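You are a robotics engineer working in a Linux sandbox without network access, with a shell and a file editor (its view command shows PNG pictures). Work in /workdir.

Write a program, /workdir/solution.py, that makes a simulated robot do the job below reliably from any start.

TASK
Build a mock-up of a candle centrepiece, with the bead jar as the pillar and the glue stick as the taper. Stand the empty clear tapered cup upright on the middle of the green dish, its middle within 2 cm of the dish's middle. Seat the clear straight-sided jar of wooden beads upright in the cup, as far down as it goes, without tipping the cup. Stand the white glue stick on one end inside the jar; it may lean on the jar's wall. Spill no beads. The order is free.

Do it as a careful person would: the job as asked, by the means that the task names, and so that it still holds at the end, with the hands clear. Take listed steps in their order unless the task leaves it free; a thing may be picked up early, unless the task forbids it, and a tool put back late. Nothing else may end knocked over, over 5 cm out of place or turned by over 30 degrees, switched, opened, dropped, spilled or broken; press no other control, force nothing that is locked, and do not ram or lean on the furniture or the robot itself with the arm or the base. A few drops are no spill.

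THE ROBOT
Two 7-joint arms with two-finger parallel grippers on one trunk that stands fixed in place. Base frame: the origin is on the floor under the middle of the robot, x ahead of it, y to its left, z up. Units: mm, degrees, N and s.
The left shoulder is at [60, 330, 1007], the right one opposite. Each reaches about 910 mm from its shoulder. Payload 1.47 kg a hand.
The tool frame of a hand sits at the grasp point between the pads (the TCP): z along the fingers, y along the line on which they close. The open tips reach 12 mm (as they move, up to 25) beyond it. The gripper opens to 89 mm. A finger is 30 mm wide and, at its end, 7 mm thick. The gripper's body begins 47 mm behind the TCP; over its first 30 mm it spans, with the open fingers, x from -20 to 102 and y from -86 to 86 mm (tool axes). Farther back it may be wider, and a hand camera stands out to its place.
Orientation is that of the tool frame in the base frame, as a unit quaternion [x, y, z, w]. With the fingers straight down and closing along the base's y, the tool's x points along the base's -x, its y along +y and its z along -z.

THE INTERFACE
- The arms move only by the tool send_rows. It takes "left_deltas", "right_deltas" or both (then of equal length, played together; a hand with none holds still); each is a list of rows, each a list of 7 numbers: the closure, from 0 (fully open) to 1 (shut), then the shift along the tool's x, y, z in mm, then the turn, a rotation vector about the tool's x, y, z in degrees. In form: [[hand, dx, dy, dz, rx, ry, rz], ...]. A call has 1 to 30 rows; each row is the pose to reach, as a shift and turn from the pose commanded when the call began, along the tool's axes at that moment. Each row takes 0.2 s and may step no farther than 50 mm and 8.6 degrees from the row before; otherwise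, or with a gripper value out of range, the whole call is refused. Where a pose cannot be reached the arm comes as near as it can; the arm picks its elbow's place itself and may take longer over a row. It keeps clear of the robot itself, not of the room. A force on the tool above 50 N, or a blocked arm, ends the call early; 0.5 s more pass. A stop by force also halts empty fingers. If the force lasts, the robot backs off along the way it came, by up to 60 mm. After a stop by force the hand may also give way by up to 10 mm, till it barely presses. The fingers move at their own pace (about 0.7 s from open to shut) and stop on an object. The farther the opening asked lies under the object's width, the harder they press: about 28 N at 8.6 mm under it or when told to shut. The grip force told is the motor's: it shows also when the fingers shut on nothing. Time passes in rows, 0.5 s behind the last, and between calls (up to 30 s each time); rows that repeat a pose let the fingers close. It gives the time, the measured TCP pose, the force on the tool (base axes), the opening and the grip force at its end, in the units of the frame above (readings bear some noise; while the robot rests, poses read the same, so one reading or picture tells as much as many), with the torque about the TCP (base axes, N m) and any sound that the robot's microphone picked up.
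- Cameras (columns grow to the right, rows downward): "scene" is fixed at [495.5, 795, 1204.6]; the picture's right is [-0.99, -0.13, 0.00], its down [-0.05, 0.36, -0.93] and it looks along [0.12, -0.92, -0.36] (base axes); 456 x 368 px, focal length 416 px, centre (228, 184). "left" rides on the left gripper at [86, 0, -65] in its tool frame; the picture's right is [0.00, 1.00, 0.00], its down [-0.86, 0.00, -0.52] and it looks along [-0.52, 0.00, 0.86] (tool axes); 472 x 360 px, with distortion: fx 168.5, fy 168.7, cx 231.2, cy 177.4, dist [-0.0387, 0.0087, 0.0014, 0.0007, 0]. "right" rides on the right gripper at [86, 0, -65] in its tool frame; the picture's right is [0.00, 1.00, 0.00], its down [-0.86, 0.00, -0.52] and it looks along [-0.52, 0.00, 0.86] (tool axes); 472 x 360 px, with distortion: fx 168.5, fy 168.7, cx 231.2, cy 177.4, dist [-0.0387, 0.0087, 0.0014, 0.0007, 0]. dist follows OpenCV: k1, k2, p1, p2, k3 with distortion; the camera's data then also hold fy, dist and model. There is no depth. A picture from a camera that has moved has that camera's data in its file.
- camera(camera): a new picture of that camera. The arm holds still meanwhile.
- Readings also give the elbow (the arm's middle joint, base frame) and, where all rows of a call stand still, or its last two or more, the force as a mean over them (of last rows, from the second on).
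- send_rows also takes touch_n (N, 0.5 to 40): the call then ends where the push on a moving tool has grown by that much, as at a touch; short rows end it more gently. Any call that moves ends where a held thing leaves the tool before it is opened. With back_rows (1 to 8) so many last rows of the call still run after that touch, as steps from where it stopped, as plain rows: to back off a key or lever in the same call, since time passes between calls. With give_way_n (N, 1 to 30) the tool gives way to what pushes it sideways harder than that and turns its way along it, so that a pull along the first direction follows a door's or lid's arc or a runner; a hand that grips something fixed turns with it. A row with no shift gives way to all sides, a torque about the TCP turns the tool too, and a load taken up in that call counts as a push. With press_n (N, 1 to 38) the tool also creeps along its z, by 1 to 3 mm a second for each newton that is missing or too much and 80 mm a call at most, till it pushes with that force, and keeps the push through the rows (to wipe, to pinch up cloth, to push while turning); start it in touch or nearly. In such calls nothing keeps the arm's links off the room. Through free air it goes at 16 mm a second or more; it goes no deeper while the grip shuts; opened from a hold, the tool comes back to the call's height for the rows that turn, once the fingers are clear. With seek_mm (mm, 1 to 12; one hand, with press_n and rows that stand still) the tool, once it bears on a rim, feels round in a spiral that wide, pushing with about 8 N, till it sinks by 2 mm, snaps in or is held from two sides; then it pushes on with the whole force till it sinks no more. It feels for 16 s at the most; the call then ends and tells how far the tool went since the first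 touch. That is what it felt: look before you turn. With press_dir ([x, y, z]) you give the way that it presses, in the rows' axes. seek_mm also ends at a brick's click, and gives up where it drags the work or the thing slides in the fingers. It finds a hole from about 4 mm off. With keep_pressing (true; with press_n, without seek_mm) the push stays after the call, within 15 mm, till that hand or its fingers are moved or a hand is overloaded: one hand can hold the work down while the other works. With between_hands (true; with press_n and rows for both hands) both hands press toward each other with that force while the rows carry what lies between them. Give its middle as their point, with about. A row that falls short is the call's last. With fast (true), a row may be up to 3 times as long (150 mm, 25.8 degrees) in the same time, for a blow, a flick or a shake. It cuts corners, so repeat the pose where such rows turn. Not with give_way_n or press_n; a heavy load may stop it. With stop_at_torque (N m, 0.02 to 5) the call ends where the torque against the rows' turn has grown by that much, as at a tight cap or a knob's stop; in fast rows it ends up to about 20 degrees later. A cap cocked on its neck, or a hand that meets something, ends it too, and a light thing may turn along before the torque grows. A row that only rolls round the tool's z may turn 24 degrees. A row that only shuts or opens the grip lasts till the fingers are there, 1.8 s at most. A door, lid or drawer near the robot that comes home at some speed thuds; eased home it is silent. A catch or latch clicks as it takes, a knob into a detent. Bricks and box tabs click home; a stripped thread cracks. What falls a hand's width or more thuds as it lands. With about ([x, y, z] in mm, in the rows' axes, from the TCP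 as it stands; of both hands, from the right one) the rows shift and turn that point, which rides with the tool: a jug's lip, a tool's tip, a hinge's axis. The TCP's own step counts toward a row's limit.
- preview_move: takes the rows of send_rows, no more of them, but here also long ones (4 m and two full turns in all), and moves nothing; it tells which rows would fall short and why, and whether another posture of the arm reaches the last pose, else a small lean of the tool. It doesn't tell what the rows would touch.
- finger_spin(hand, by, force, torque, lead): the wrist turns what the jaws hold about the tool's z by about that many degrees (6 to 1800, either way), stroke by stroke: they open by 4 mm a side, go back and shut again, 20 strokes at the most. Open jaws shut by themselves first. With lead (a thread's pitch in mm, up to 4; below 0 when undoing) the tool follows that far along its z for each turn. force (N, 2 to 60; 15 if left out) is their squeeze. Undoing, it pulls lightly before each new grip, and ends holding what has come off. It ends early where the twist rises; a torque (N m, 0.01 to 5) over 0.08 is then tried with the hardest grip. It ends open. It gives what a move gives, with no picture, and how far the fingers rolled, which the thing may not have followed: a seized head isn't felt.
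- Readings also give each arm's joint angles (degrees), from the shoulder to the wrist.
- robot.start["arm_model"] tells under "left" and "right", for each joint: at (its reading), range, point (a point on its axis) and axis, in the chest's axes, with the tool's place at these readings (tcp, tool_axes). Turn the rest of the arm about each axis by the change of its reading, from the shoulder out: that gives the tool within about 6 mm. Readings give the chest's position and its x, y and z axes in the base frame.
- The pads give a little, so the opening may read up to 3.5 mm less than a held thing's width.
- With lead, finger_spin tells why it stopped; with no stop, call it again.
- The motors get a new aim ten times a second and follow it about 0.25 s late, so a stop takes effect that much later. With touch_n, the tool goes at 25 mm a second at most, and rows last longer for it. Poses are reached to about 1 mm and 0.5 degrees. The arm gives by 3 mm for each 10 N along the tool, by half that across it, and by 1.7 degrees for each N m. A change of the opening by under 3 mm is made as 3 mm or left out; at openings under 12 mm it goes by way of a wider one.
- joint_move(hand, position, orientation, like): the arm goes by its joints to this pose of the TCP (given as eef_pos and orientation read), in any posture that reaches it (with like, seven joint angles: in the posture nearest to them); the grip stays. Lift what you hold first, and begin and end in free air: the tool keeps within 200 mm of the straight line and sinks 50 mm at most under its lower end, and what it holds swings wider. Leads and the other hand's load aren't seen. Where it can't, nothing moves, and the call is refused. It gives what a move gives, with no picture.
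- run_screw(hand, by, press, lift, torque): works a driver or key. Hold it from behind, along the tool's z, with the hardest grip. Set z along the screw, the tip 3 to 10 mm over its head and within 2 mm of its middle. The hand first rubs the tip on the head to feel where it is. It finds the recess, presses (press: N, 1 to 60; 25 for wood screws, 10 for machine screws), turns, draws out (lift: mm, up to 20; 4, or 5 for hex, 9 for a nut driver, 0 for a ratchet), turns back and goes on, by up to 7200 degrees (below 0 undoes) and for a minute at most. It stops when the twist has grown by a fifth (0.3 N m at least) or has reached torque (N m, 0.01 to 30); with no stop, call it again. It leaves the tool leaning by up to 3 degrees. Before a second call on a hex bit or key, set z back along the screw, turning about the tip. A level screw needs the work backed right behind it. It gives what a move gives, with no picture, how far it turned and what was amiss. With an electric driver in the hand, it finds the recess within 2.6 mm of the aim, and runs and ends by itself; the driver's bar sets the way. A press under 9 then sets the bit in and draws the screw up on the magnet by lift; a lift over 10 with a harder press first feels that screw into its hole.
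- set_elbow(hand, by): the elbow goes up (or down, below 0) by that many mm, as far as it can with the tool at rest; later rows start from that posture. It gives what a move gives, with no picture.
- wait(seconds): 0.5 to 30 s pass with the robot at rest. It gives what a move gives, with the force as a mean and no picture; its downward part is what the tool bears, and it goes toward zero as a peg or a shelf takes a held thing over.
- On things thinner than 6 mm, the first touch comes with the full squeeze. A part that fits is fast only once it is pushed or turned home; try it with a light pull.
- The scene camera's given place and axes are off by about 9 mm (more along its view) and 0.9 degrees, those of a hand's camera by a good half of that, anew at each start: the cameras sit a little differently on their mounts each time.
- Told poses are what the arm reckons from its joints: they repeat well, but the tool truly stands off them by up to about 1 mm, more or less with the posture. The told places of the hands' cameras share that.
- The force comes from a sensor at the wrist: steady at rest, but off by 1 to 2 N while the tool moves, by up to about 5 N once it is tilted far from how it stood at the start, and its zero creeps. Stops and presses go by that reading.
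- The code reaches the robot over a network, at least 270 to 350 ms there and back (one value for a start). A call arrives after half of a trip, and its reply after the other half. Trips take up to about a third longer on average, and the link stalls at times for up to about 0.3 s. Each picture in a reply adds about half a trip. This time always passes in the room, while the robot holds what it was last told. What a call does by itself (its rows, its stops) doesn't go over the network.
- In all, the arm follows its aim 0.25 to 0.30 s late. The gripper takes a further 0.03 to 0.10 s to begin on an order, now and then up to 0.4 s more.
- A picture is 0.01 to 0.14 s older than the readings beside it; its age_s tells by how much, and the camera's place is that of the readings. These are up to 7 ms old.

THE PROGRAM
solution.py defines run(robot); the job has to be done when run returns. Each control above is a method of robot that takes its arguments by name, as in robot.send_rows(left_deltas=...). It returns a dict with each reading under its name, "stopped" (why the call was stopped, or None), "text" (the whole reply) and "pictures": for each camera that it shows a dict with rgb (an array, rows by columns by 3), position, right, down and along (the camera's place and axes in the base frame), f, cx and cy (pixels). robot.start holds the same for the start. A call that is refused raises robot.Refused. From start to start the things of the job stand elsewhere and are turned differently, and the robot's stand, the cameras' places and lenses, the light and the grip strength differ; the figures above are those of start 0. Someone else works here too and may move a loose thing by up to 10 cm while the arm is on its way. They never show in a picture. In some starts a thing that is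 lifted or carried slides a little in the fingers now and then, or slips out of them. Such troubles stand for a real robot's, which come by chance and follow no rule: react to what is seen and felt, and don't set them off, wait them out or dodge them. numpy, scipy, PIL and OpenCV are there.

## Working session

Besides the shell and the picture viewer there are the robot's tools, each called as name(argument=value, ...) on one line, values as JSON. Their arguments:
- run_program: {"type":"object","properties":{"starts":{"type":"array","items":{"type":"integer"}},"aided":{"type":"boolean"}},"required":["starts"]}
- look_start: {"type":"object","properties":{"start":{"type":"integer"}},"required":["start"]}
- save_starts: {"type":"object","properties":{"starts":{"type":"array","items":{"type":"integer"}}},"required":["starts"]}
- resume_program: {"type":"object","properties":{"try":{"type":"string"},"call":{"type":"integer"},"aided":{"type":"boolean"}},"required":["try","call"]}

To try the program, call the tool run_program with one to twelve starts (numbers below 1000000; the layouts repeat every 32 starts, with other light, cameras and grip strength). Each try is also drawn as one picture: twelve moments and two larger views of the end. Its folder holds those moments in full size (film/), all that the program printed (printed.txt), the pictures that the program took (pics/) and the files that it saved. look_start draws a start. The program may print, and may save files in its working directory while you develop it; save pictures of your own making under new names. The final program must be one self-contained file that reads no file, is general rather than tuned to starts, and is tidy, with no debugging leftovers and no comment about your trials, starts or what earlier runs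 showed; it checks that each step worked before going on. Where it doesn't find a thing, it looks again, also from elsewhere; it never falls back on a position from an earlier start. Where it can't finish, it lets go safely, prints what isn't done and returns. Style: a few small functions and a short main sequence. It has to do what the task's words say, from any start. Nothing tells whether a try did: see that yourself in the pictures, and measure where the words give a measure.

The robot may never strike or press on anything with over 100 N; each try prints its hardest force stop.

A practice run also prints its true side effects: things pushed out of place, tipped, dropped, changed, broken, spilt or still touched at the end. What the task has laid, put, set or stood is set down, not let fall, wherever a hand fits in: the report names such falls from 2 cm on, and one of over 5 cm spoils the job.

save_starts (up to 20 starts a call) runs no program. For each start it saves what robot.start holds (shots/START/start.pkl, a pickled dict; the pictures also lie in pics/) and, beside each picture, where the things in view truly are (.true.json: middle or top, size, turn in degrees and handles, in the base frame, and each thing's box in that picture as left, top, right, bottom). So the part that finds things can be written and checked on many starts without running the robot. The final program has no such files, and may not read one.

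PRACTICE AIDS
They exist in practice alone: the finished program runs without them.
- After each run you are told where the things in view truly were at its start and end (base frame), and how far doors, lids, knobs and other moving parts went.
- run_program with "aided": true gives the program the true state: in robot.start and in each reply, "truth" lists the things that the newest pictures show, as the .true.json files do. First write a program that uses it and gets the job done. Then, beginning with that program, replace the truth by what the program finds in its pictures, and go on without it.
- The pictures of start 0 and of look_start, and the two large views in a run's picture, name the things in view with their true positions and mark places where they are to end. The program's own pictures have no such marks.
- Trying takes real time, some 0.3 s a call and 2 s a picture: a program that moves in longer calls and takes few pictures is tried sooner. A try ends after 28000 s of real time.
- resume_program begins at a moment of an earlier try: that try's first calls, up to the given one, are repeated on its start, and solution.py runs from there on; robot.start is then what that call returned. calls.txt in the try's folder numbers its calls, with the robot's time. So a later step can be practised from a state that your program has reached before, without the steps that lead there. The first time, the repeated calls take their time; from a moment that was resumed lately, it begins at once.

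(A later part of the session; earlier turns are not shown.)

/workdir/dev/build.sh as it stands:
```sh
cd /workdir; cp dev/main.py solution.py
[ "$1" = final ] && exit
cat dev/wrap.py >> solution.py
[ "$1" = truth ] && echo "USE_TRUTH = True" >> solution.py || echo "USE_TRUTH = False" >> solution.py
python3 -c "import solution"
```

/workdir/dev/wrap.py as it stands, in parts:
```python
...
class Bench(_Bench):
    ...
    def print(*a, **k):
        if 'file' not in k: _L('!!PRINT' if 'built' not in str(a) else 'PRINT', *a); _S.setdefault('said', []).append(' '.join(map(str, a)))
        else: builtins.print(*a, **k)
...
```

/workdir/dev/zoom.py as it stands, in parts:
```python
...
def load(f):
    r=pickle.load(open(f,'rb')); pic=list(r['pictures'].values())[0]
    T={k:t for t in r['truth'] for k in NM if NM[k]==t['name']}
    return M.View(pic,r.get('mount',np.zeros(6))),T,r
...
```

View /tmp/ends024.png

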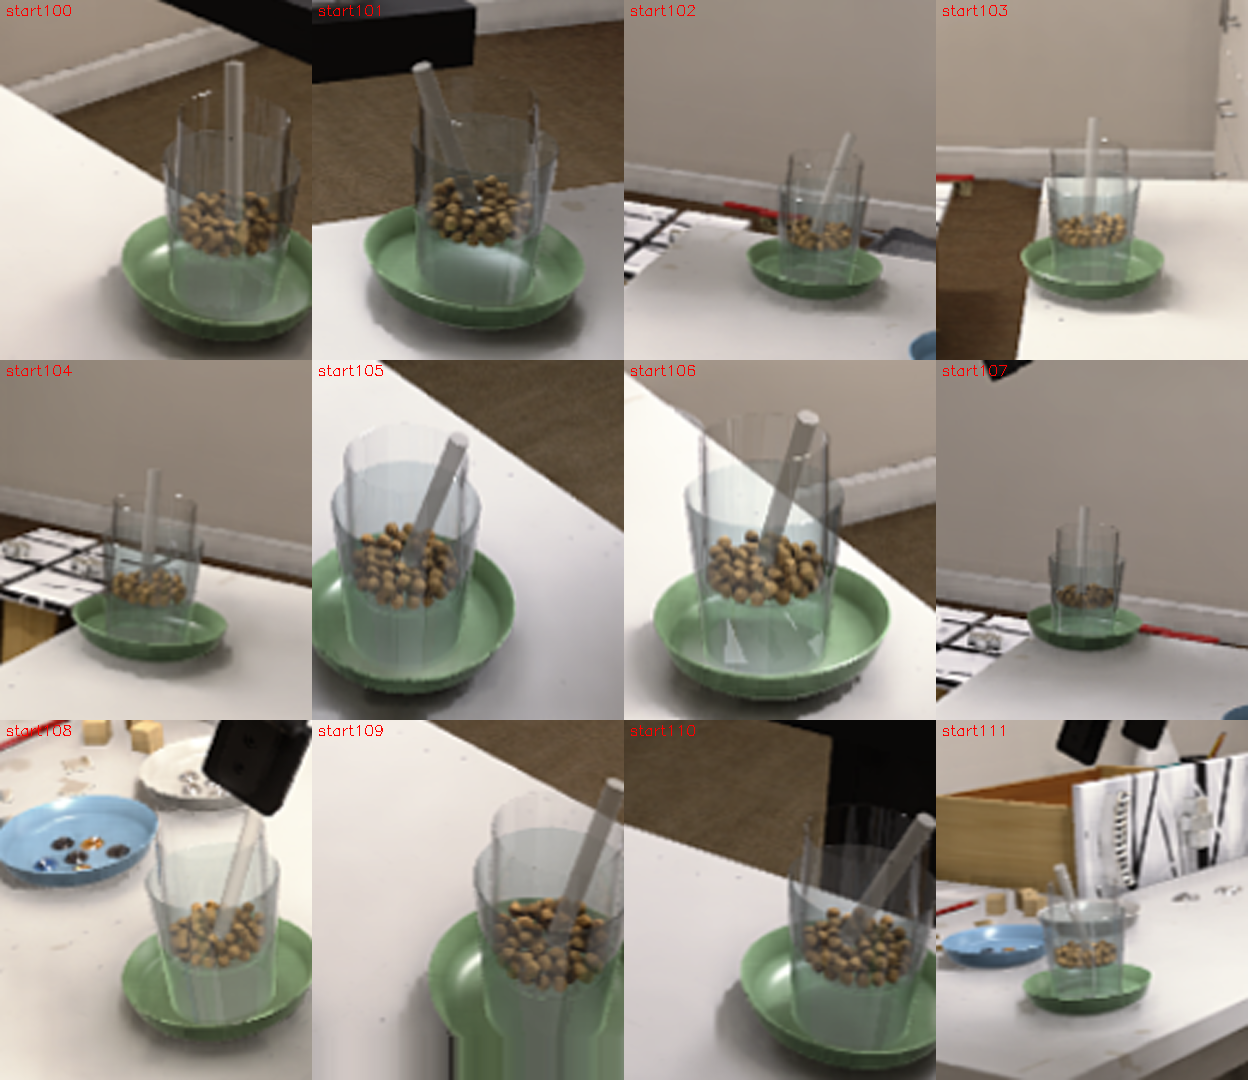

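run_program(starts=[112,113,114,115,116,117,118,119,120,121,122,123], aided=false)

```text
start 112: the program ran to its end; ended at 225 s after 109 calls; force stops 0; side effects: none; picture: runs/025_start112/film.png
truly, at the start (base frame, mm): rinsing cup middle [691.0, -35.0, 805.0], turned -15.0 degrees; green dish middle [724.0, 183.0, 773.0], turned 167.0 degrees; bead jar middle [860.0, -337.0, 803.0], turned -46.0 degrees; glue stick middle [680.0, -200.0, 765.0], turned 0.0 degrees
truly, at the end (base frame, mm): rinsing cup middle [725.0, 184.0, 809.0], turned 4.0 degrees; green dish middle [724.0, 183.0, 773.0], turned 167.0 degrees; bead jar middle [725.0, 183.0, 843.0], turned -7.0 degrees; glue stick middle [716.0, 196.0, 859.0], turned 19.0 degrees
The centrepiece is built.

start 113: the program ran to its end; ended at 258 s after 125 calls; force stops 0; side effects: none; picture: runs/025_start113/film.png
truly, at the start (base frame, mm): rinsing cup middle [699.0, -16.0, 805.0], turned 147.0 degrees; green dish middle [697.0, 201.0, 773.0], turned -3.0 degrees; bead jar middle [717.0, -178.0, 803.0], turned 72.0 degrees; glue stick middle [630.0, -200.0, 765.0], turned 0.0 degrees
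truly, at the end (base frame, mm): rinsing cup middle [701.0, 203.0, 809.0], turned 165.0 degrees; green dish middle [697.0, 201.0, 773.0], turned -3.0 degrees; bead jar middle [699.0, 202.0, 842.0], turned 93.0 degrees; glue stick middle [698.0, 186.0, 858.0], turned 48.0 degrees
Trying again: the stick slipped out of the fingers.
The centrepiece is built.

start 114: the program ran to its end; ended at 324 s after 149 calls; force stops 0; side effects: none; picture: runs/025_start114/film.png
truly, at the start (base frame, mm): rinsing cup middle [771.0, 63.0, 805.0], turned -17.0 degrees; green dish middle [674.0, 314.0, 773.0], turned -173.0 degrees; bead jar middle [811.0, -108.0, 803.0], turned -24.0 degrees; glue stick middle [680.0, -200.0, 765.0], turned 0.0 degrees
truly, at the end (base frame, mm): rinsing cup middle [675.0, 315.0, 809.0], turned 2.0 degrees; green dish middle [674.0, 314.0, 773.0], turned -173.0 degrees; bead jar middle [675.0, 314.0, 843.0], turned -14.0 degrees; glue stick middle [659.0, 318.0, 860.0], turned 4.0 degrees
The centrepiece is built.

start 115: the program ran to its end; ended at 357 s after 161 calls; force stops 0; side effects: none; picture: runs/025_start115/film.png
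truly, at the start (base frame, mm): rinsing cup middle [661.0, -28.0, 805.0], turned 46.0 degrees; green dish middle [695.0, 268.0, 773.0], turned -51.0 degrees; bead jar middle [806.0, -197.0, 803.0], turned 6.0 degrees; glue stick middle [680.0, -150.0, 765.0], turned 0.0 degrees
truly, at the end (base frame, mm): rinsing cup middle [698.0, 267.0, 809.0], turned 72.0 degrees; green dish middle [695.0, 268.0, 773.0], turned -51.0 degrees; bead jar middle [698.0, 267.0, 842.0], turned 22.0 degrees; glue stick middle [684.0, 276.0, 858.0], turned -1.0 degrees
The centrepiece is built.

start 116: the program ran to its end; ended at 322 s after 141 calls; force stops 0; side effects: none; picture: runs/025_start116/film.png
truly, at the start (base frame, mm): rinsing cup middle [632.0, 79.0, 805.0], turned -85.0 degrees; green dish middle [608.0, 356.0, 773.0], turned -20.0 degrees; bead jar middle [725.0, -80.0, 803.0], turned 71.0 degrees; glue stick middle [580.0, -150.0, 765.0], turned 0.0 degrees
truly, at the end (base frame, mm): rinsing cup middle [607.0, 358.0, 809.0], turned -58.0 degrees; green dish middle [608.0, 356.0, 773.0], turned -20.0 degrees; bead jar middle [608.0, 358.0, 843.0], turned 80.0 degrees; glue stick middle [611.0, 346.0, 860.0], turned 1.0 degrees
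Trying again: the stick met something above the beads.
The centrepiece is built.

start 117: the program ran to its end; ended at 316 s after 145 calls; force stops 0; side effects: none; picture: runs/025_start117/film.png
truly, at the start (base frame, mm): rinsing cup middle [704.0, 28.0, 805.0], turned 176.0 degrees; green dish middle [731.0, 197.0, 773.0], turned -54.0 degrees; bead jar middle [781.0, -370.0, 803.0], turned 88.0 degrees; glue stick middle [630.0, -200.0, 765.0], turned 0.0 degrees
truly, at the end (base frame, mm): rinsing cup middle [731.0, 197.0, 809.0], turned -169.0 degrees; green dish middle [731.0, 197.0, 773.0], turned -54.0 degrees; bead jar middle [731.0, 197.0, 842.0], turned 132.0 degrees; glue stick middle [715.0, 189.0, 858.0], turned -92.0 degrees
truly, parts that move: glue gun switch slides from 0 (shut) to 10 (open) mm: 0 at the start, 0 to 0 on the way, 0 at the end; glue gun trigger slides from 0 (shut) to 14 (open) mm: -0 at the start, -0 to -0 on the way, -0 at the end
Trying again: the fingers did not shut on the stick.
The centrepiece is built.

start 118: the program ran to its end; ended at 221 s after 94 calls; force stops 0; side effects: none; picture: runs/025_start118/film.png
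truly, at the start (base frame, mm): rinsing cup middle [673.0, 27.0, 805.0], turned 177.0 degrees; green dish middle [684.0, 233.0, 773.0], turned 136.0 degrees; bead jar middle [698.0, -196.0, 803.0], turned 96.0 degrees; glue stick middle [630.0, -200.0, 765.0], turned 0.0 degrees
truly, at the end (base frame, mm): rinsing cup middle [688.0, 232.0, 809.0], turned -164.0 degrees; green dish middle [684.0, 233.0, 773.0], turned 136.0 degrees; bead jar middle [687.0, 232.0, 843.0], turned 99.0 degrees; glue stick middle [670.0, 234.0, 859.0], turned 29.0 degrees
The centrepiece is built.

start 119: the program ran to its end; ended at 209 s after 95 calls; force stops 0; side effects: none; picture: runs/025_start119/film.png
truly, at the start (base frame, mm): rinsing cup middle [763.0, -64.0, 805.0], turned -20.0 degrees; green dish middle [737.0, 161.0, 773.0], turned 78.0 degrees; bead jar middle [694.0, -264.0, 803.0], turned -158.0 degrees; glue stick middle [630.0, -200.0, 765.0], turned 0.0 degrees
truly, at the end (base frame, mm): rinsing cup middle [738.0, 162.0, 809.0], turned -5.0 degrees; green dish middle [737.0, 161.0, 773.0], turned 78.0 degrees; bead jar middle [739.0, 162.0, 843.0], turned -121.0 degrees; glue stick middle [746.0, 146.0, 859.0], turned 10.0 degrees
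The centrepiece is built.

start 120: the program ran to its end; ended at 204 s after 92 calls; force stops 0; side effects: none; picture: runs/025_start120/film.png
truly, at the start (base frame, mm): rinsing cup middle [837.0, -118.0, 805.0], turned 116.0 degrees; green dish middle [750.0, 70.0, 773.0], turned -106.0 degrees; bead jar middle [800.0, -319.0, 803.0], turned 157.0 degrees; glue stick middle [680.0, -150.0, 765.0], turned 0.0 degrees
truly, at the end (base frame, mm): rinsing cup middle [752.0, 71.0, 809.0], turned 130.0 degrees; green dish middle [750.0, 70.0, 773.0], turned -106.0 degrees; bead jar middle [752.0, 72.0, 842.0], turned -175.0 degrees; glue stick middle [736.0, 70.0, 857.0], turned 33.0 degrees
truly, parts that move: glue gun switch slides from 0 (shut) to 10 (open) mm: 0 at the start, 0 to 0 on the way, 0 at the end; glue gun trigger slides from 0 (shut) to 14 (open) mm: -0 at the start, -0 to -0 on the way, -0 at the end
The centrepiece is built.

start 121: the program ran to its end; ended at 367 s after 170 calls; force stops 0; side effects: none; picture: runs/025_start121/film.png
truly, at the start (base frame, mm): rinsing cup middle [679.0, -13.0, 805.0], turned 79.0 degrees; green dish middle [706.0, 261.0, 773.0], turned 14.0 degrees; bead jar middle [772.0, -330.0, 803.0], turned -19.0 degrees; glue stick middle [630.0, -200.0, 765.0], turned 0.0 degrees
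truly, at the end (base frame, mm): rinsing cup middle [707.0, 261.0, 809.0], turned 104.0 degrees; green dish middle [706.0, 261.0, 773.0], turned 14.0 degrees; bead jar middle [707.0, 261.0, 843.0], turned 22.0 degrees; glue stick middle [696.0, 250.0, 858.0], turned 13.0 degrees
Trying again: the cup is no longer there.
The centrepiece is built.

start 122: the program ran to its end; ended at 225 s after 98 calls; force stops 0; side effects: none; picture: runs/025_start122/film.png
truly, at the start (base frame, mm): rinsing cup middle [722.0, -56.0, 805.0], turned 116.0 degrees; green dish middle [689.0, 198.0, 773.0], turned -27.0 degrees; bead jar middle [601.0, 52.0, 803.0], turned 166.0 degrees; glue stick middle [630.0, -150.0, 765.0], turned 0.0 degrees
truly, at the end (base frame, mm): rinsing cup middle [689.0, 199.0, 809.0], turned 135.0 degrees; green dish middle [689.0, 198.0, 773.0], turned -27.0 degrees; bead jar middle [688.0, 199.0, 843.0], turned 161.0 degrees; glue stick middle [681.0, 215.0, 859.0], turned 32.0 degrees
The centrepiece is built.

start 123: the program ran to its end; ended at 518 s after 356 calls; force stops 0; side effects: none; picture: runs/025_start123/film.png
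truly, at the start (base frame, mm): rinsing cup middle [626.0, 21.0, 805.0], turned 55.0 degrees; green dish middle [626.0, 317.0, 773.0], turned -80.0 degrees; bead jar middle [623.0, -364.0, 803.0], turned -90.0 degrees; glue stick middle [580.0, -200.0, 765.0], turned 0.0 degrees
truly, at the end (base frame, mm): rinsing cup middle [627.0, 318.0, 809.0], turned 92.0 degrees; green dish middle [626.0, 317.0, 773.0], turned -80.0 degrees; bead jar middle [624.0, -358.0, 803.0], turned -69.0 degrees; glue stick middle [580.0, -200.0, 765.0], turned 0.0 degrees
Trying again: the cup is no longer there.
Trying again: the jar slipped out of the fingers.
Trying again: the right arm did not get there (off course).
Trying again: the right arm did not get there (off course).
Trying again: the right arm did not get there (off course).
Trying again: the right arm did not get there (off course).
Trying again: the right arm did not get there (off course).
Trying again: the right arm did not get there (off course).
Trying again: the right arm did not get there (off course).
Trying again: the right arm did not get there (off course).
Trying again: the right arm did not get there (off course).
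Trying again: the right arm did not get there (off course).
Trying again: the right arm did not get there (off course).
Trying again: the right arm did not get there (off course).
Trying again: the right arm did not get there (off course).
Trying again: the right arm did not get there (off course).
Trying again: the right arm did not get there (off course).
Trying again: the right arm did not get there (off course).
Trying again: the right arm did not get there (off course).
Trying again: the right arm did not get there (off course).
Trying again: the right arm did not get there (off course).
Trying again: the right arm did not get there (off course).
Trying again: the right arm did not get there (off course).
Trying again: the right arm did not get there (off course).
Trying again: the right arm did not get there (off course).
Trying again: the right arm did not get there (off course).
Trying again: the right arm did not get there (off course).
Trying again: the right arm did not get there (off course).
Trying again: the right arm did not get there (off course).
Stopping: too many tries. Not in place: jar, stick.
```

```bash
cd /workdir; head -c 1500 runs/025_start123/calls.txt; echo; sed -n 50,100p runs/025_start123/calls.txt | cut -c1-260; ls runs/025_start123/pics | head -80
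```

```text
1 5.9 s send_rows
2 11.6 s send_rows
3 12.8 s joint_move
4 18.8 s send_rows
5 24.5 s send_rows
6 26.2 s joint_move
7 29.7 s send_rows
8 31.2 s wait
9 31.6 s camera
10 34.1 s send_rows
11 34.5 s camera
12 35.0 s camera
13 39.5 s send_rows
14 39.9 s camera
15 40.5 s camera
16 41.1 s camera
17 46.7 s send_rows
18 48.0 s joint_move
19 51.5 s send_rows
20 52.8 s wait
21 53.3 s camera
22 55.7 s send_rows
23 56.0 s camera
24 56.6 s camera
25 61.0 s send_rows
26 61.5 s camera
27 66.8 s send_rows
28 67.1 s camera
29 73.5 s send_rows
30 74.6 s joint_move
31 79.4 s send_rows
32 79.8 s camera
33 82.4 s send_rows
34 82.8 s camera
35 83.4 s camera
36 86.0 s send_rows
37 88.9 s send_rows
38 89.3 s camera
39 90.0 s camera
40 93.2 s send_rows
41 93.6 s camera
42 95.9 s send_rows
43 96.4 s camera
44 98.3 s send_rows
45 98.6 s camera
46 100.7 s send_rows
47 101.0 s camera
48 104.8 s send_rows
49 106.1 s send_rows
50 107.6 s send_rows
51 112.7 s send_rows
52 113.0 s camera
53 116.4 s send_rows
54 117.7 s send_rows
55 119.3 s send_rows
56 121.2 s send_rows
57 123.7 s send_rows
58 124.9 s joint_move
59 127.7 s send_rows
60 128.1 s camera
61 130.0 s send_rows
62 130.4 s camera
63 133.1 s send_rows
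64 134.2 s joint_move
65 138.4 s send_rows
66 138.8 s camera
67 142.6 s send_rows
68 143.0 s camera
69 143.5 s camera
70 144.0 s camera
71 144.6 s camera
72 146.4 s send_rows
73 146.8 s camera
74 147.3 s camera
75 147.8 s camera
76 148.4 s camera
77 152.1 s send_rows
78 153.6 s send_rows
79 155.6 s send_r
50 107.6 s send_rows
51 112.7 s send_rows
52 113.0 s camera
53 116.4 s send_rows
54 117.7 s send_rows
55 119.3 s send_rows
56 121.2 s send_rows
57 123.7 s send_rows
58 124.9 s joint_move
59 127.7 s send_rows
60 128.1 s camera
61 130.0 s send_rows
62 130.4 s camera
63 133.1 s send_rows
64 134.2 s joint_move
65 138.4 s send_rows
66 138.8 s camera
67 142.6 s send_rows
68 143.0 s camera
69 143.5 s camera
70 144.0 s camera
71 144.6 s camera
72 146.4 s send_rows
73 146.8 s camera
74 147.3 s camera
75 147.8 s camera
76 148.4 s camera
77 152.1 s send_rows
78 153.6 s send_rows
79 155.6 s send_rows
80 157.0 s send_rows
81 158.6 s send_rows
82 159.9 s send_rows
83 165.1 s send_rows
84 166.5 s wait
85 167.6 s send_rows
86 169.1 s wait
87 170.4 s send_rows
88 171.8 s wait
89 173.0 s send_rows
90 174.3 s wait
91 176.5 s send_rows
92 178.0 s wait
93 179.3 s send_rows
94 180.7 s wait
95 181.9 s send_rows
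96 183.2 s wait
97 184.3 s send_rows
98 185.7 s wait
99 186.7 s send_rows
100 188.2 s wait
000_left.json
000_left.png
000_right.json
000_right.png
000_scene.json
000_scene.png
014_left.json
014_left.png
016_left.json
016_left.png
017_left.json
017_left.png
020_left.json
020_left.png
021_left.json
021_left.png
023_left.json
023_left.png
030_right.json
030_right.png
032_right.json
032_right.png
033_right.json
033_right.png
036_right.json
036_right.png
039_right.json
039_right.png
045_left.json
045_left.png
047_left.json
047_left.png
048_left.json
048_left.png
052_left.json
052_left.png
053_left.json
053_left.png
056_left.json
056_left.png
058_left.json
058_left.png
061_left.json
061_left.png
063_left.json
063_left.png
070_left.json
070_left.png
080_left.json
080_left.png
082_left.json
082_left.png
087_right.json
087_right.png
089_right.json
089_right.png
090_right.json
090_right.png
091_right.json
091_right.png
092_right.json
092_right.png
095_right.json
095_right.png
096_right.json
096_right.png
097_right.json
097_right.png
098_right.json
098_right.png
```

View /workdir/runs/025_start123/film.png

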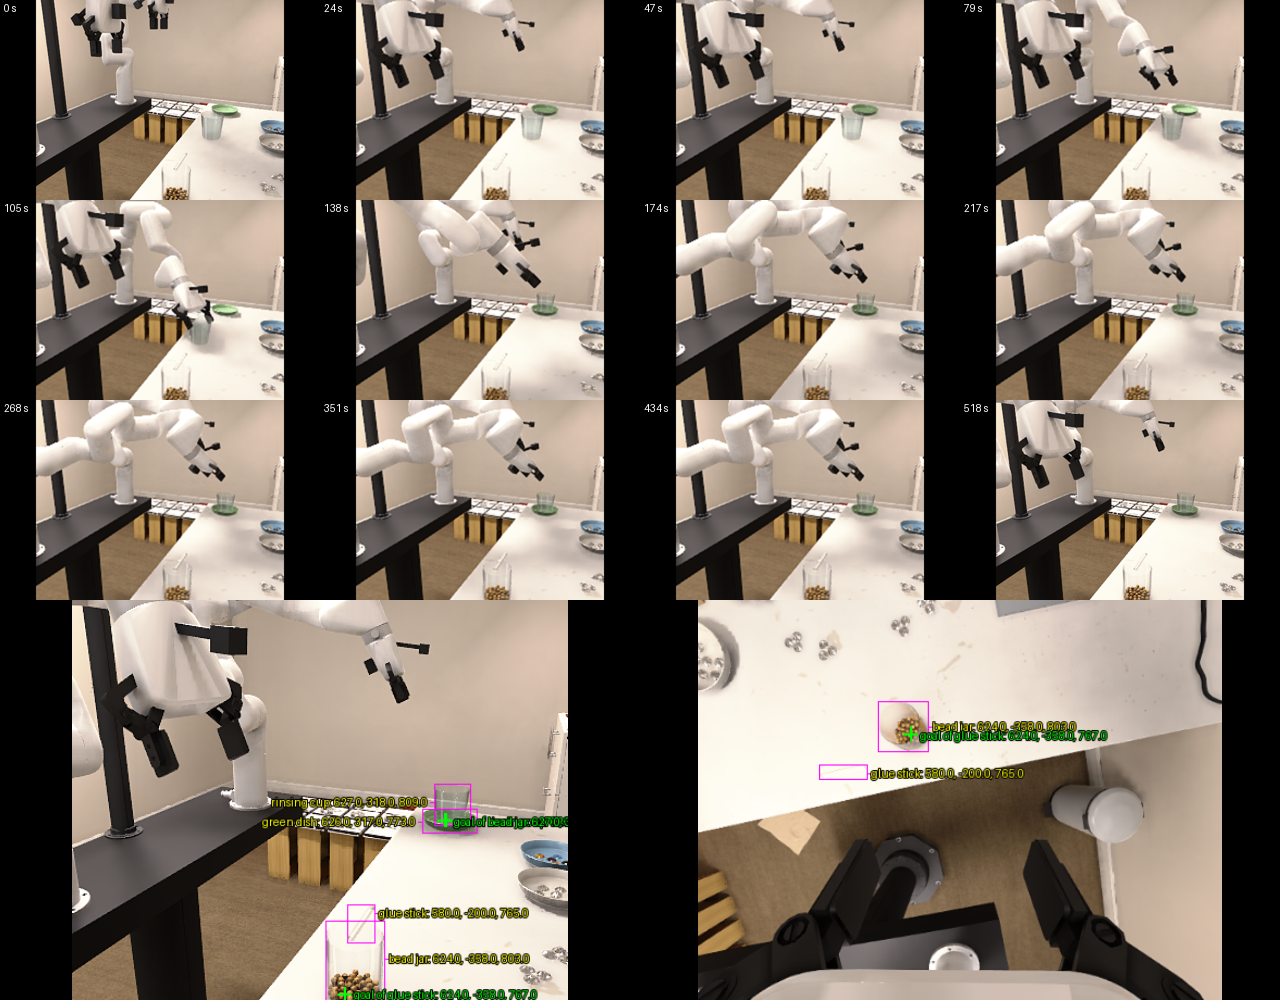

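```bash
cd /workdir && cat dev/wrap.py; cat dev/ev.sh; ls dev
```

```text
# ======== development wrapper ========
import pickle as _pk, sys as _sys, traceback as _tb
_N = {'rinsing cup': 'cup', 'bead jar': 'jar', 'green dish': 'dish', 'glue stick': 'stick'}
_S = dict(T={}, n=0, t=0, rel=None, calls=0)
_log = None
def _L(*a):
    print('%6.1f' % _S['t'], *a, file=_log); _log.flush()
def _where():
    f = _sys._getframe(2); out = []
    while f:
        n = f.f_code.co_name
        if n not in ('run', '_run', 'call', '<genexpr>', 'glide', 'send', 'look', '<module>') and f.f_code.co_filename == _where.__code__.co_filename: out.append(n)
        f = f.f_back
    return out
class _Proxy:
    def __init__(s, r): s.r = r; s.start = r.start; s.Refused = r.Refused; s.note(r.start, '')
    def note(s, rep, w):
        held = [h.holding for h in _S.get('hands', []) if h.holding]
        _S['fresh'] = {_N[t['name']] for t in rep.get('truth') or [] if t['name'] in _N}
        for t in rep.get('truth') or []:
            k = _N.get(t['name'])
            if not k: continue
            o = _S['T'].get(k)
            if o and k not in held and not (k == 'stick' and o['centre'][2] > 840 and t['centre'][2] > 840) and np.linalg.norm(np.subtract(o['centre'], t['centre'])) > 3.5:
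                _L('!!MOVED', k, o['centre'], '->', t['centre'], 'tilt', t['tilt'], 'yaw', o['yaw'], t['yaw'], w)
            _S['T'][k] = t
    def __getattr__(s, name):
        def call(**kw):
            w = _where(); _S['calls'] += 1
            try: rep = getattr(s.r, name)(**kw)
            except s.r.Refused as e: _L('!!REFUSED', name, e, w); raise
            _S['t'] = rep.get('t', _S['t']); s.note(rep, '/'.join(w[:3]))
            if name == 'camera':
                c = kw['camera']; h = [h for h in _S['hands'] if h.side == c][0]; _S['n'] += 1
                nm = '%02d_%s_%s' % (_S['n'], c[0], '.'.join(x for x in w[:3][::-1] if x != 'look_over'))
                _pk.dump(dict(pictures={c: dict(rep['pictures'][c])}, truth=rep.get('truth') or [], arm=(h.measured[0], h.measured[1].as_quat(), h.opening), cmd=(h.place, h.attitude.as_quat()), mount=h.mount, holding=h.holding), open(nm + '.pkl', 'wb'))
                _L('#%d' % _S['calls'], 'pic', nm)
            else:
                c = kw.get('hand') or ('left' if 'left_deltas' in kw else 'right' if 'right_deltas' in kw else None)
                if c:
                    h = [h for h in _S['hands'] if h.side == c][0]; p = np.array(rep[c + '_eef_pos']); x = '!!FORCE ' if np.hypot(*rep[c + '_contact_force'][:2]) > 7 else ''
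                    if h.holding in _S['fresh']:
                        t = _S['T'][h.holding]; rel = Rotation.from_quat(rep[c + '_orientation']).inv().apply(t['centre'] - p)
                        x += 'rel %s tilt %s' % (rel.round(1), t['tilt'])
                        if _S['rel'] is not None and np.linalg.norm(rel - _S['rel']) > 2.5: x += ' !!SLID %s %s' % (h.holding, (rel - _S['rel']).round(1)); _S['rel'] = rel
                        if _S['rel'] is None: _S['rel'] = rel
                    elif not h.holding: _S['rel'] = None
                    _L('#%d' % _S['calls'], c[0], '/'.join(w[:3]), p, 'o', rep[c + '_opening'], 'F', rep[c + '_contact_force'], 'q', np.round(rep[c + '_joint angles']).astype(int), (rep['stopped'] or '')[:70], x)
            return rep
        return call
_find, _run, _Bench = find, run, Bench
def find(view, kind, near, within):
    s = _find(view, kind, near, within); name = kind.split()[0]; t = _S['T'].get(name); foot = FINDERS[kind][1]
    msg = 'find %s w%d: %s' % (kind, within, s and (s.place.round(1).tolist(), s.yaw, round(float(s.score), 2)))
    if t:
        c = np.array(t['centre']); there = apart(c, near) <= within and name in _S['fresh'] and (abs(t['foot_top_z'][0] - foot) < 12)
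        if s: msg += ' err %s' % (s.place - c[:2]).round(1) + ((' wrong' if apart(s.place, c) > 20 else '') if within > 150 else ' !!WRONG' if apart(s.place, c) > (7 if name == 'stick' else 4) else '')
        elif there: msg += ' !!MISSED' if within <= 150 else ' missed'
    _L('   ', msg); return s
_jih = jar_in_hand
def jar_in_hand(view, hand, beads):
    r = _jih(view, hand, beads); t = _S['T'].get('jar')
    if t:
        c = np.array(t['centre']); out = (c[:2] - hand.measured[0][:2]) @ heading(hand.yaw()); sunk = hand.measured[0][2] - 42.5 - c[2]
        _L('    inhand', np.round(r, 1), 'true out %.1f sunk %.1f tilt %d' % (out, sunk, t['tilt']), '!!WRONG' if abs(abs(r[2]) - t['tilt']) > 3.5 or abs(r[0] - out - 24 * np.sin(np.radians(r[2]))) > 2.5 else '')
    return r
_droop, _inj = stick_droop, stick_in_jar
def stick_droop(view, hand, about=0):
    d = _droop(view, hand, about); t = _S['T'].get('stick')
    if t:
        v = hand.measured[1].inv().apply(t['centre'] - hand.measured[0]) - STICK_GRIP; true = np.degrees(np.arctan2(v[2], -v[0]))
        _L('    droop', d, 'true %.1f len %.1f' % (true, np.hypot(v[0], v[2])), '!!WRONG' if abs(d - min(true, 35 + about)) > 6 else '')
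    return d
def stick_in_jar(view, jar):
    d = _inj(view, jar); t = _S['T'].get('stick'); true = bool(t and apart(t['centre'], jar) < 40 and t['centre'][2] > 830)
    _L('    in jar', d, '!!WRONG' if d != true else '')
    return d
_glide = Hand.glide
def _g(self, end, touch):
    r = _glide(self, end, touch)
    if r == 'off course': _L('!!OFF', (self.measured[0] - end[:3]).round(1), end.round(0))
    return r
_g.__name__ = 'glide'; _g.__code__ = _g.__code__.replace(co_name='glide'); Hand.glide = _g
class Bench(_Bench):
    def __init__(s, r): _Bench.__init__(s, r); _S['hands'] = s.hands
def run(robot):
    global _log, print
    _log = open('log.txt', 'w'); np.set_printoptions(suppress=True)
    import builtins
    def print(*a, **k):
        if 'file' not in k: _L('!!PRINT' if 'built' not in str(a) else 'PRINT', *a); _S.setdefault('said', []).append(' '.join(map(str, a)))
        else: builtins.print(*a, **k)
    try: _run(_Proxy(robot))
    except Exception: _L('!!CRASH', _tb.format_exc()); builtins.print('CRASH')
    _L('END', {k: (t['centre'], t['tilt'], t['foot_top_z']) for k, t in _S['T'].items()}, [h.mount.round(1).tolist() for h in _S['hands']])
    builtins.print(_S.get('said', [''])[-1])
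for d in "$@"; do echo "== $d"; grep -e '!!' -e END $d/log.txt | sed -e 's/\.0\([],]\)/\1/g' -e 's/ o [0-9.]* F .* q \[[^]]*\]//' | cut -c1-${W:-200} | tail -${N:-14}; done
build.sh
bundle.py
drp.py
ed.py
edge.py
ends.py
ev.sh
evf.py
fin.sh
inh.py
inj.py
m.png
m2.png
main.py
main_008.py
main_009.py
main_017.py
main_020.py
main_022.py
main_023.py
main_024.py
mlib.py
mont.py
scenes0.png
scenes1.png
stk.py
summ.py
tint.py
tops.py
v0.py
v1.py
wrap.py
zoom.py
```

```bash
cd /workdir && bash dev/build.sh dev && python3 - <<'EOF'
import json
for n in ['098_right']:
    print(json.load(open('runs/025_start123/pics/'+n+'.json')))
import glob
for f in sorted(glob.glob('runs/025_start123/pics/*.json'))[-8:]:
    d=json.load(open(f)); print(f[-16:], d.get('position'))
EOF
grep -n -E "send_rows|joint" runs/023_start33/calls.txt | head -3; python3 - <<'EOF'
import pickle
s=pickle.load(open('/workdir/shots/27/start.pkl','rb'))
m=s['arm_model']['right']
for k,v in m.items(): print(k,v)
EOF
```

```text
{'position': [593.2, -361.5, 997.2], 'right': [-0.0563, -0.9985, 0.0002], 'down': [-0.9694, 0.0546, -0.2392], 'along': [0.2388, -0.0136, -0.9709], 'f': 168.5, 'cx': 231.2, 'cy': 177.4, 'fy': 168.7, 'dist': [-0.0387, 0.0087, 0.0014, 0.0007, 0], 'model': 'radial', 'age_s': 0.101}
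s/089_right.json [595.4, -358.6, 1067.2]
s/090_right.json [595.4, -358.6, 1067.3]
s/091_right.json [595.4, -358.6, 1067.2]
s/092_right.json [595.4, -358.6, 1067.2]
s/095_right.json [593.2, -361.5, 997.0]
s/096_right.json [593.2, -361.5, 997.2]
s/097_right.json [593.2, -361.5, 997.2]
s/098_right.json [593.2, -361.5, 997.2]
1:1 5.7 s send_rows
2:2 11.3 s send_rows
3:3 12.4 s joint_move
at [76.82, -39.26, -40.81, 115.42, -24.57, 95.79, -139.58]
range [[-175.0, 175.0], [-116.0, 118.0], [-175.0, 175.0], [-3.0, 181.0], [-175.0, 175.0], [-95.0, 178.0], [-175.0, 175.0]]
point [[60.0, -330.0, 0.0], [60.0, -330.0, 0.0], [17.7, -510.5, 226.9], [58.2, -488.4, 252.0], [333.0, -296.5, 356.5], [333.0, -296.5, 356.5], [390.9, -247.2, 259.4]]
axis [[0.0, 0.0, 1.0], [-0.9737, 0.228, 0.0], [-0.1443, -0.6161, 0.7743], [-0.6216, 0.6653, 0.4135], [0.7573, 0.6453, 0.1002], [-0.6486, 0.7612, -0.0002], [-0.0004, -0.0006, -1.0]]
slides [False, False, False, False, False, False, False]
tcp [390.8, -247.3, 109.6]
tool_axes [[-1.0, -0.0002, 0.0004], [-0.0002, 1.0, -0.0006], [-0.0004, -0.0006, -1.0]]
```

run_program(starts=[123], aided=true)

```text
start 123: the program ran to its end; ended at 327 s after 164 calls; force stops 0; side effects: none; picture: runs/026_start123/film.png
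truly, at the start (base frame, mm): rinsing cup middle [626.0, 21.0, 805.0], turned 55.0 degrees; green dish middle [626.0, 317.0, 773.0], turned -80.0 degrees; bead jar middle [623.0, -364.0, 803.0], turned -90.0 degrees; glue stick middle [580.0, -200.0, 765.0], turned 0.0 degrees
truly, at the end (base frame, mm): rinsing cup middle [625.0, 317.0, 809.0], turned 115.0 degrees; green dish middle [626.0, 317.0, 773.0], turned -80.0 degrees; bead jar middle [625.0, 317.0, 844.0], turned -27.0 degrees; glue stick middle [609.0, 321.0, 860.0], turned -117.0 degrees
The centrepiece is built.
```

```bash
cd /workdir && cat > solution.py <<'EOF'
import numpy as np
def run(robot):
    s=robot.start
    print({k:s[k] for k in s if k.startswith('right') or k in('stopped',)})
    print(s['text'][:600])
    print('arm_model' in s)
EOF
grep -n "#.* r " runs/026_start123/log.txt | sed -n 1,30p | cut -c1-190
```

```text
4:  18.8 #4 r move/park/get_ready [ 426.9 -342.9 1078.6] o 88.7 F [-0.1, -0.1, 0.3] q [ 42 -40 -32 131 -25  73 -60]  
5:  24.5 #5 r move/park/get_ready [ 470.4 -417.1 1060. ] o 88.7 F [-0.2, 0.2, 0.5] q [ 16 -33 -23 138 -20  49  16]  
6:  26.2 #6 r park/get_ready/build [ 471.  -417.  1059.3] o 88.7 F [0.0, 0.1, 0.6] q [-13 -30   1 139   1  46   0]  
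26:  51.5 #19 r move/get_ready/build [ 719.5 -199.   991.1] o 88.7 F [0.0, 0.3, 0.8] q [  4  16   7 114  -9   5   7]  
28:  55.8 #22 r move/survey/get_ready [ 599.1 -261.1  990. ] o 88.7 F [-0.2, 0.0, 1.0] q [ -1  -6  10 142  11  -1  -9]  
35:  61.2 #25 r move/survey/get_ready [600.  -59.2 989.8] o 88.7 F [0.3, 0.3, 0.8] q [  8   5  18 129 -10   1   8]  
41:  66.9 #27 r move/look_over/follow [595.6 281.5 959.7] o 88.7 F [0.2, -0.4, 0.5] q [ 38  47  15  72 -23  18  14]  
45:  73.8 #29 r move/park/use [ 471.1 -418.  1060.1] o 88.7 F [0.0, 0.2, 0.5] q [-14 -30   2 139   2  47  -2]  
46:  75.0 #30 r park/use/follow [ 471.1 -417.8 1060. ] o 88.7 F [-0.1, 0.1, 0.5] q [-14 -30   2 139   2  47  -2]  
121: 165.7 #85 r move/survey/free_spot [620.1 -19.8 989.6] o 88.7 F [-0.1, 0.0, 0.9] q [ 13  12  15 121 -17   3  14]  
124: 170.5 #88 r move/look_over/follow [ 579.  -357.8  960.3] o 88.7 F [-0.6, 0.5, 1.6] q [  0  -6  -1 148   8  -7  -7]  
130: 174.3 #93 r move/look_over/pick_round [ 577.6 -361.2  889.7] o 88.7 F [-0.3, 0.3, 1.7] q [  2   6  -6 150  -2 -21   2]  
136: 180.3 #98 r move/pick_round/bring_round [ 622.5 -363.9  844.5] o 88.7 F [-0.4, 0.1, 1.1] q [  3  20  -8 141  -6 -26   6]  
137: 181.6 #99 r jaws/grip/pick_round [ 622.6 -363.9  844.8] o 67.7 F [-0.5, 0.2, 1.5] q [  3  20  -8 141  -6 -26   6]  
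138: 183.9 #100 r move/lift_to/carry [ 622.6 -363.5  893.7] o 67.7 F [-0.1, -0.1, 0.1] q [-80  39  66 130 -73   1  20]  rel [-29.8  -0.1  30.6] tilt 1
139: 187.0 #101 r move/carry/bring_round [ 622.  -193.3  893.3] o 58.0 F [-0.2, 0.4, 1.0] q [-60  40  64 126 -77   3  26] stopped in row 11 (right hand): the held thing left the tool; the co
141: 188.3 #102 r jaws/clear_hand/build [ 621.9 -193.4  893.2] o 72.7 F [-0.1, 0.1, 0.9] q [-60  40  64 126 -77   3  26]  
142: 189.8 #103 r move/lift_to/clear_hand [ 622.1 -193.8  960.2] o 72.7 F [-0.1, 0.1, 0.8] q [-72  43  83 127 -63  15  13]  
143: 191.2 #104 r jaws/clear_hand/build [ 622.3 -193.5  960.1] o 88.7 F [-0.1, 0.0, 0.8] q [-72  43  83 127 -63  14  13]  
144: 195.7 #105 r move/look_over/follow [595.6 284.1 959.1] o 88.7 F [-0.4, 0.2, 1.0] q [ 18  60  55  66 -71  34  34]  
148: 198.0 #107 r move/look_over/inspect [554.  234.9 959.4] o 88.7 F [0.2, -0.2, 0.7] q [  6  48  56  88 -76  28  46]  
151: 204.3 #109 r move/park/use [ 470.7 -417.1 1060.7] o 88.7 F [0.0, 0.4, 0.8] q [-122   55  131  134  -54   70   41]  
152: 208.4 #110 r park/use/follow [ 470.6 -416.8 1060.7] o 88.7 F [-0.2, 0.1, 0.9] q [-14 -31   2 139   1  46  -1]  
```

resume_program(try="025_start123", call=83)

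```text
start 123: the program ran to its end; ended at 165 s after 0 calls; force stops 0; side effects: none; picture: runs/027_start123/film.png
truly, at the start (base frame, mm): rinsing cup middle [626.0, 21.0, 805.0], turned 55.0 degrees; green dish middle [626.0, 317.0, 773.0], turned -80.0 degrees; bead jar middle [623.0, -364.0, 803.0], turned -90.0 degrees; glue stick middle [580.0, -200.0, 765.0], turned 0.0 degrees
truly, at the end (base frame, mm): rinsing cup middle [627.0, 318.0, 809.0], turned 92.0 degrees; green dish middle [626.0, 317.0, 773.0], turned -80.0 degrees; bead jar middle [624.0, -358.0, 803.0], turned -69.0 degrees; glue stick middle [580.0, -200.0, 765.0], turned 0.0 degrees; orange gem middle [830.0, 192.0, 767.0], turned 91.0 degrees; black gem middle [832.0, 155.0, 767.0], turned 67.0 degrees; black gem middle [852.0, 181.0, 767.0], turned -136.0 degrees; blue dish middle [855.0, 175.0, 773.0], turned -90.0 degrees; orange gem middle [859.0, 159.0, 767.0], turned -83.0 degrees; blue gem middle [863.0, 202.0, 767.0], turned -90.0 degrees; clear gem middle [836.0, 38.0, 767.0], turned 154.0 degrees; black gem middle [879.0, 173.0, 767.0], turned 165.0 degrees; clear gem middle [828.0, 13.0, 767.0], turned -137.0 degrees; clear gem middle [864.0, 43.0, 767.0], turned -67.0 degrees; white dish middle [855.0, 25.0, 773.0], turned -90.0 degrees; clear gem middle [857.0, 21.0, 767.0], turned -133.0 degrees
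{'stopped': None, 'right_eef_pos': [599.9, 182.6, 960.6], 'right_orientation': [0.847, 0.369, 0.352, -0.152], 'right_contact_force': [-0.2, 0.1, 0.5], 'right_moment': [-0.01, 0.08, -0.02], 'right_opening': 88.7, 'right_grasp_force': 0.1, 'right_joint angles': [46.5, 63.8, -28.4, 25.2, -143.4, -49.7, 163.9], 'right_elbow': [273.0, -142.0, 1094.9], 'right hand out of reach, approached as far as the arm can': 'row 18 (row 18: the arm is stretched; short by 6.0 mm and 0.0 degrees)', "right joints allow a turn about the tool's z of": [20.0, -340.0]}
t: 165.1
left_eef_pos: [470.9, 417.4, 1060.1]
left_orientation: [0.971, 0.104, 0.216, -0.023]
left_contact_force: [-0.1, 0.2, -1.3]
left_moment: [0.0, -0.09, -0.02]
left_opening: 88.7
left_grasp_force: 0.0
left_joint angles: [-15.0, -30.4, 2.6, 138.8, 2.0, 46.5, -1.4]
left_elbow: [-38.8, 301.0, 1286.0]
right_eef_pos: [599.9, 182.6, 960.6]
right_orientation: [0.847, 0.369, 0.352, -0.152]
right_contact_force: [-0.2, 0.1, 0.5]
right_moment: [-0.01, 0.08, -0.02]
right_opening: 88.7
right_grasp_force: 0.1
right_joint angles: [46.5, 63.8, -28.4, 25.2, -143.4, -49.7, 163.9]
right_elbow: [273.0, -142.
True
```

resume_program(try="025_start123", call=82)

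```text
start 123: the program ran to its end; ended at 160 s after 0 calls; force stops 0; side effects: none; picture: runs/028_start123/film.png
truly, at the start (base frame, mm): rinsing cup middle [626.0, 21.0, 805.0], turned 55.0 degrees; green dish middle [626.0, 317.0, 773.0], turned -80.0 degrees; bead jar middle [623.0, -364.0, 803.0], turned -90.0 degrees; glue stick middle [580.0, -200.0, 765.0], turned 0.0 degrees
truly, at the end (base frame, mm): rinsing cup middle [627.0, 318.0, 809.0], turned 92.0 degrees; green dish middle [626.0, 317.0, 773.0], turned -80.0 degrees; bead jar middle [624.0, -358.0, 803.0], turned -69.0 degrees; glue stick middle [580.0, -200.0, 765.0], turned 0.0 degrees; gem cluster middle [837.0, -387.0, 763.0], turned 40.0 degrees; gem cluster middle [824.0, -228.0, 763.0], turned -15.0 degrees; gem cluster middle [862.0, -446.0, 763.0], turned -82.0 degrees; gem cluster middle [852.0, -166.0, 763.0], turned -70.0 degrees
{'stopped': None, 'right_eef_pos': [622.7, -363.0, 959.9], 'right_orientation': [0.908, 0.166, 0.378, -0.067], 'right_contact_force': [-0.2, 0.1, 0.8], 'right_mean force': [-0.28, 0.03, 0.8], 'right_moment': [0.0, 0.12, 0.0], 'right_opening': 88.7, 'right_grasp_force': 0.0, 'right_joint angles': [-23.3, 16.7, 2.5, 109.0, -120.2, -32.2, 91.9], 'right_elbow': [184.0, -381.0, 1272.8], "right joints allow a turn about the tool's z of": [90.0, -310.0]}
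t: 159.9
left_eef_pos: [470.9, 417.4, 1060.1]
left_orientation: [0.971, 0.104, 0.216, -0.023]
left_contact_force: [-0.2, 0.3, -1.0]
left_mean force: [-0.21, 0.3, -1.04]
left_moment: [-0.01, -0.1, -0.02]
left_opening: 88.7
left_grasp_force: 0.0
left_joint angles: [-15.0, -30.4, 2.5, 138.8, 2.0, 46.5, -1.4]
left_elbow: [-39.1, 301.0, 1286.1]
right_eef_pos: [622.7, -363.0, 959.9]
right_orientation: [0.908, 0.166, 0.378, -0.067]
right_contact_force: [-0.2, 0.1, 0.8]
right_mean force: [-0.28, 0.03, 0.8]
right_moment: [0.0, 0.12, 0.0]
right_opening: 88.7
right_grasp_force: 0.0
right_joint angles: [-
True
```

```bash
cd /workdir && cp dev/main_024.py solution.py && python3 - <<'EOF'
import glob,re,numpy as np
for f in sorted(glob.glob('runs/019_*/log.txt')+glob.glob('runs/02[0-6]_*/log.txt')):
    rows=[]
    for l in open(f):
        m=re.search(r'#(\d+) (\w) (\S+) (\[.*?\]) o .* q \[(.*?)\]',l)
        if m:
            q=np.array(m[5].split(),int); n=int(m[1])
            if n>6 and 'park' not in m[3] and abs(q[4])>85: rows.append((n,m[2],m[3],m[4],q.tolist()))
    if rows:
        print(f.split('/')[1],len(rows),'max q5',max(abs(r[4][4]) for r in rows),rows[0])
EOF
```

```text
019_start26 3 max q5 113 (54, 'l', 'move/set_down/clear_hand', '[574.2  86.7 888.8]', [-42, 28, 63, 126, -112, 14, 90])
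020_start27 5 max q5 122 (123, 'r', 'move/lift_to/carry', '[ 622.2 -364.9  892.9]', [-35, 23, 13, 118, -100, -26, 64])
020_start3 11 max q5 123 (64, 'l', 'move/look_over/pick_round', '[544.2 139.  888.9]', [-73, -29, 100, 136, 117, 17, -92])
020_start59 11 max q5 126 (83, 'r', 'move/look_over/pick_round', '[ 577.  -359.5  889.5]', [-90, 30, 81, 136, -117, 18, 92])
021_start43 4 max q5 95 (112, 'l', 'move/look_over/pick_round', '[647.   -0.6 889.9]', [-113, -35, 144, 105, 91, 9, -72])
022_start57 3 max q5 103 (125, 'l', 'move/look_over/pick_round', '[645.4  83.6 889.8]', [-10, 27, 27, 112, -99, 3, 85])
```

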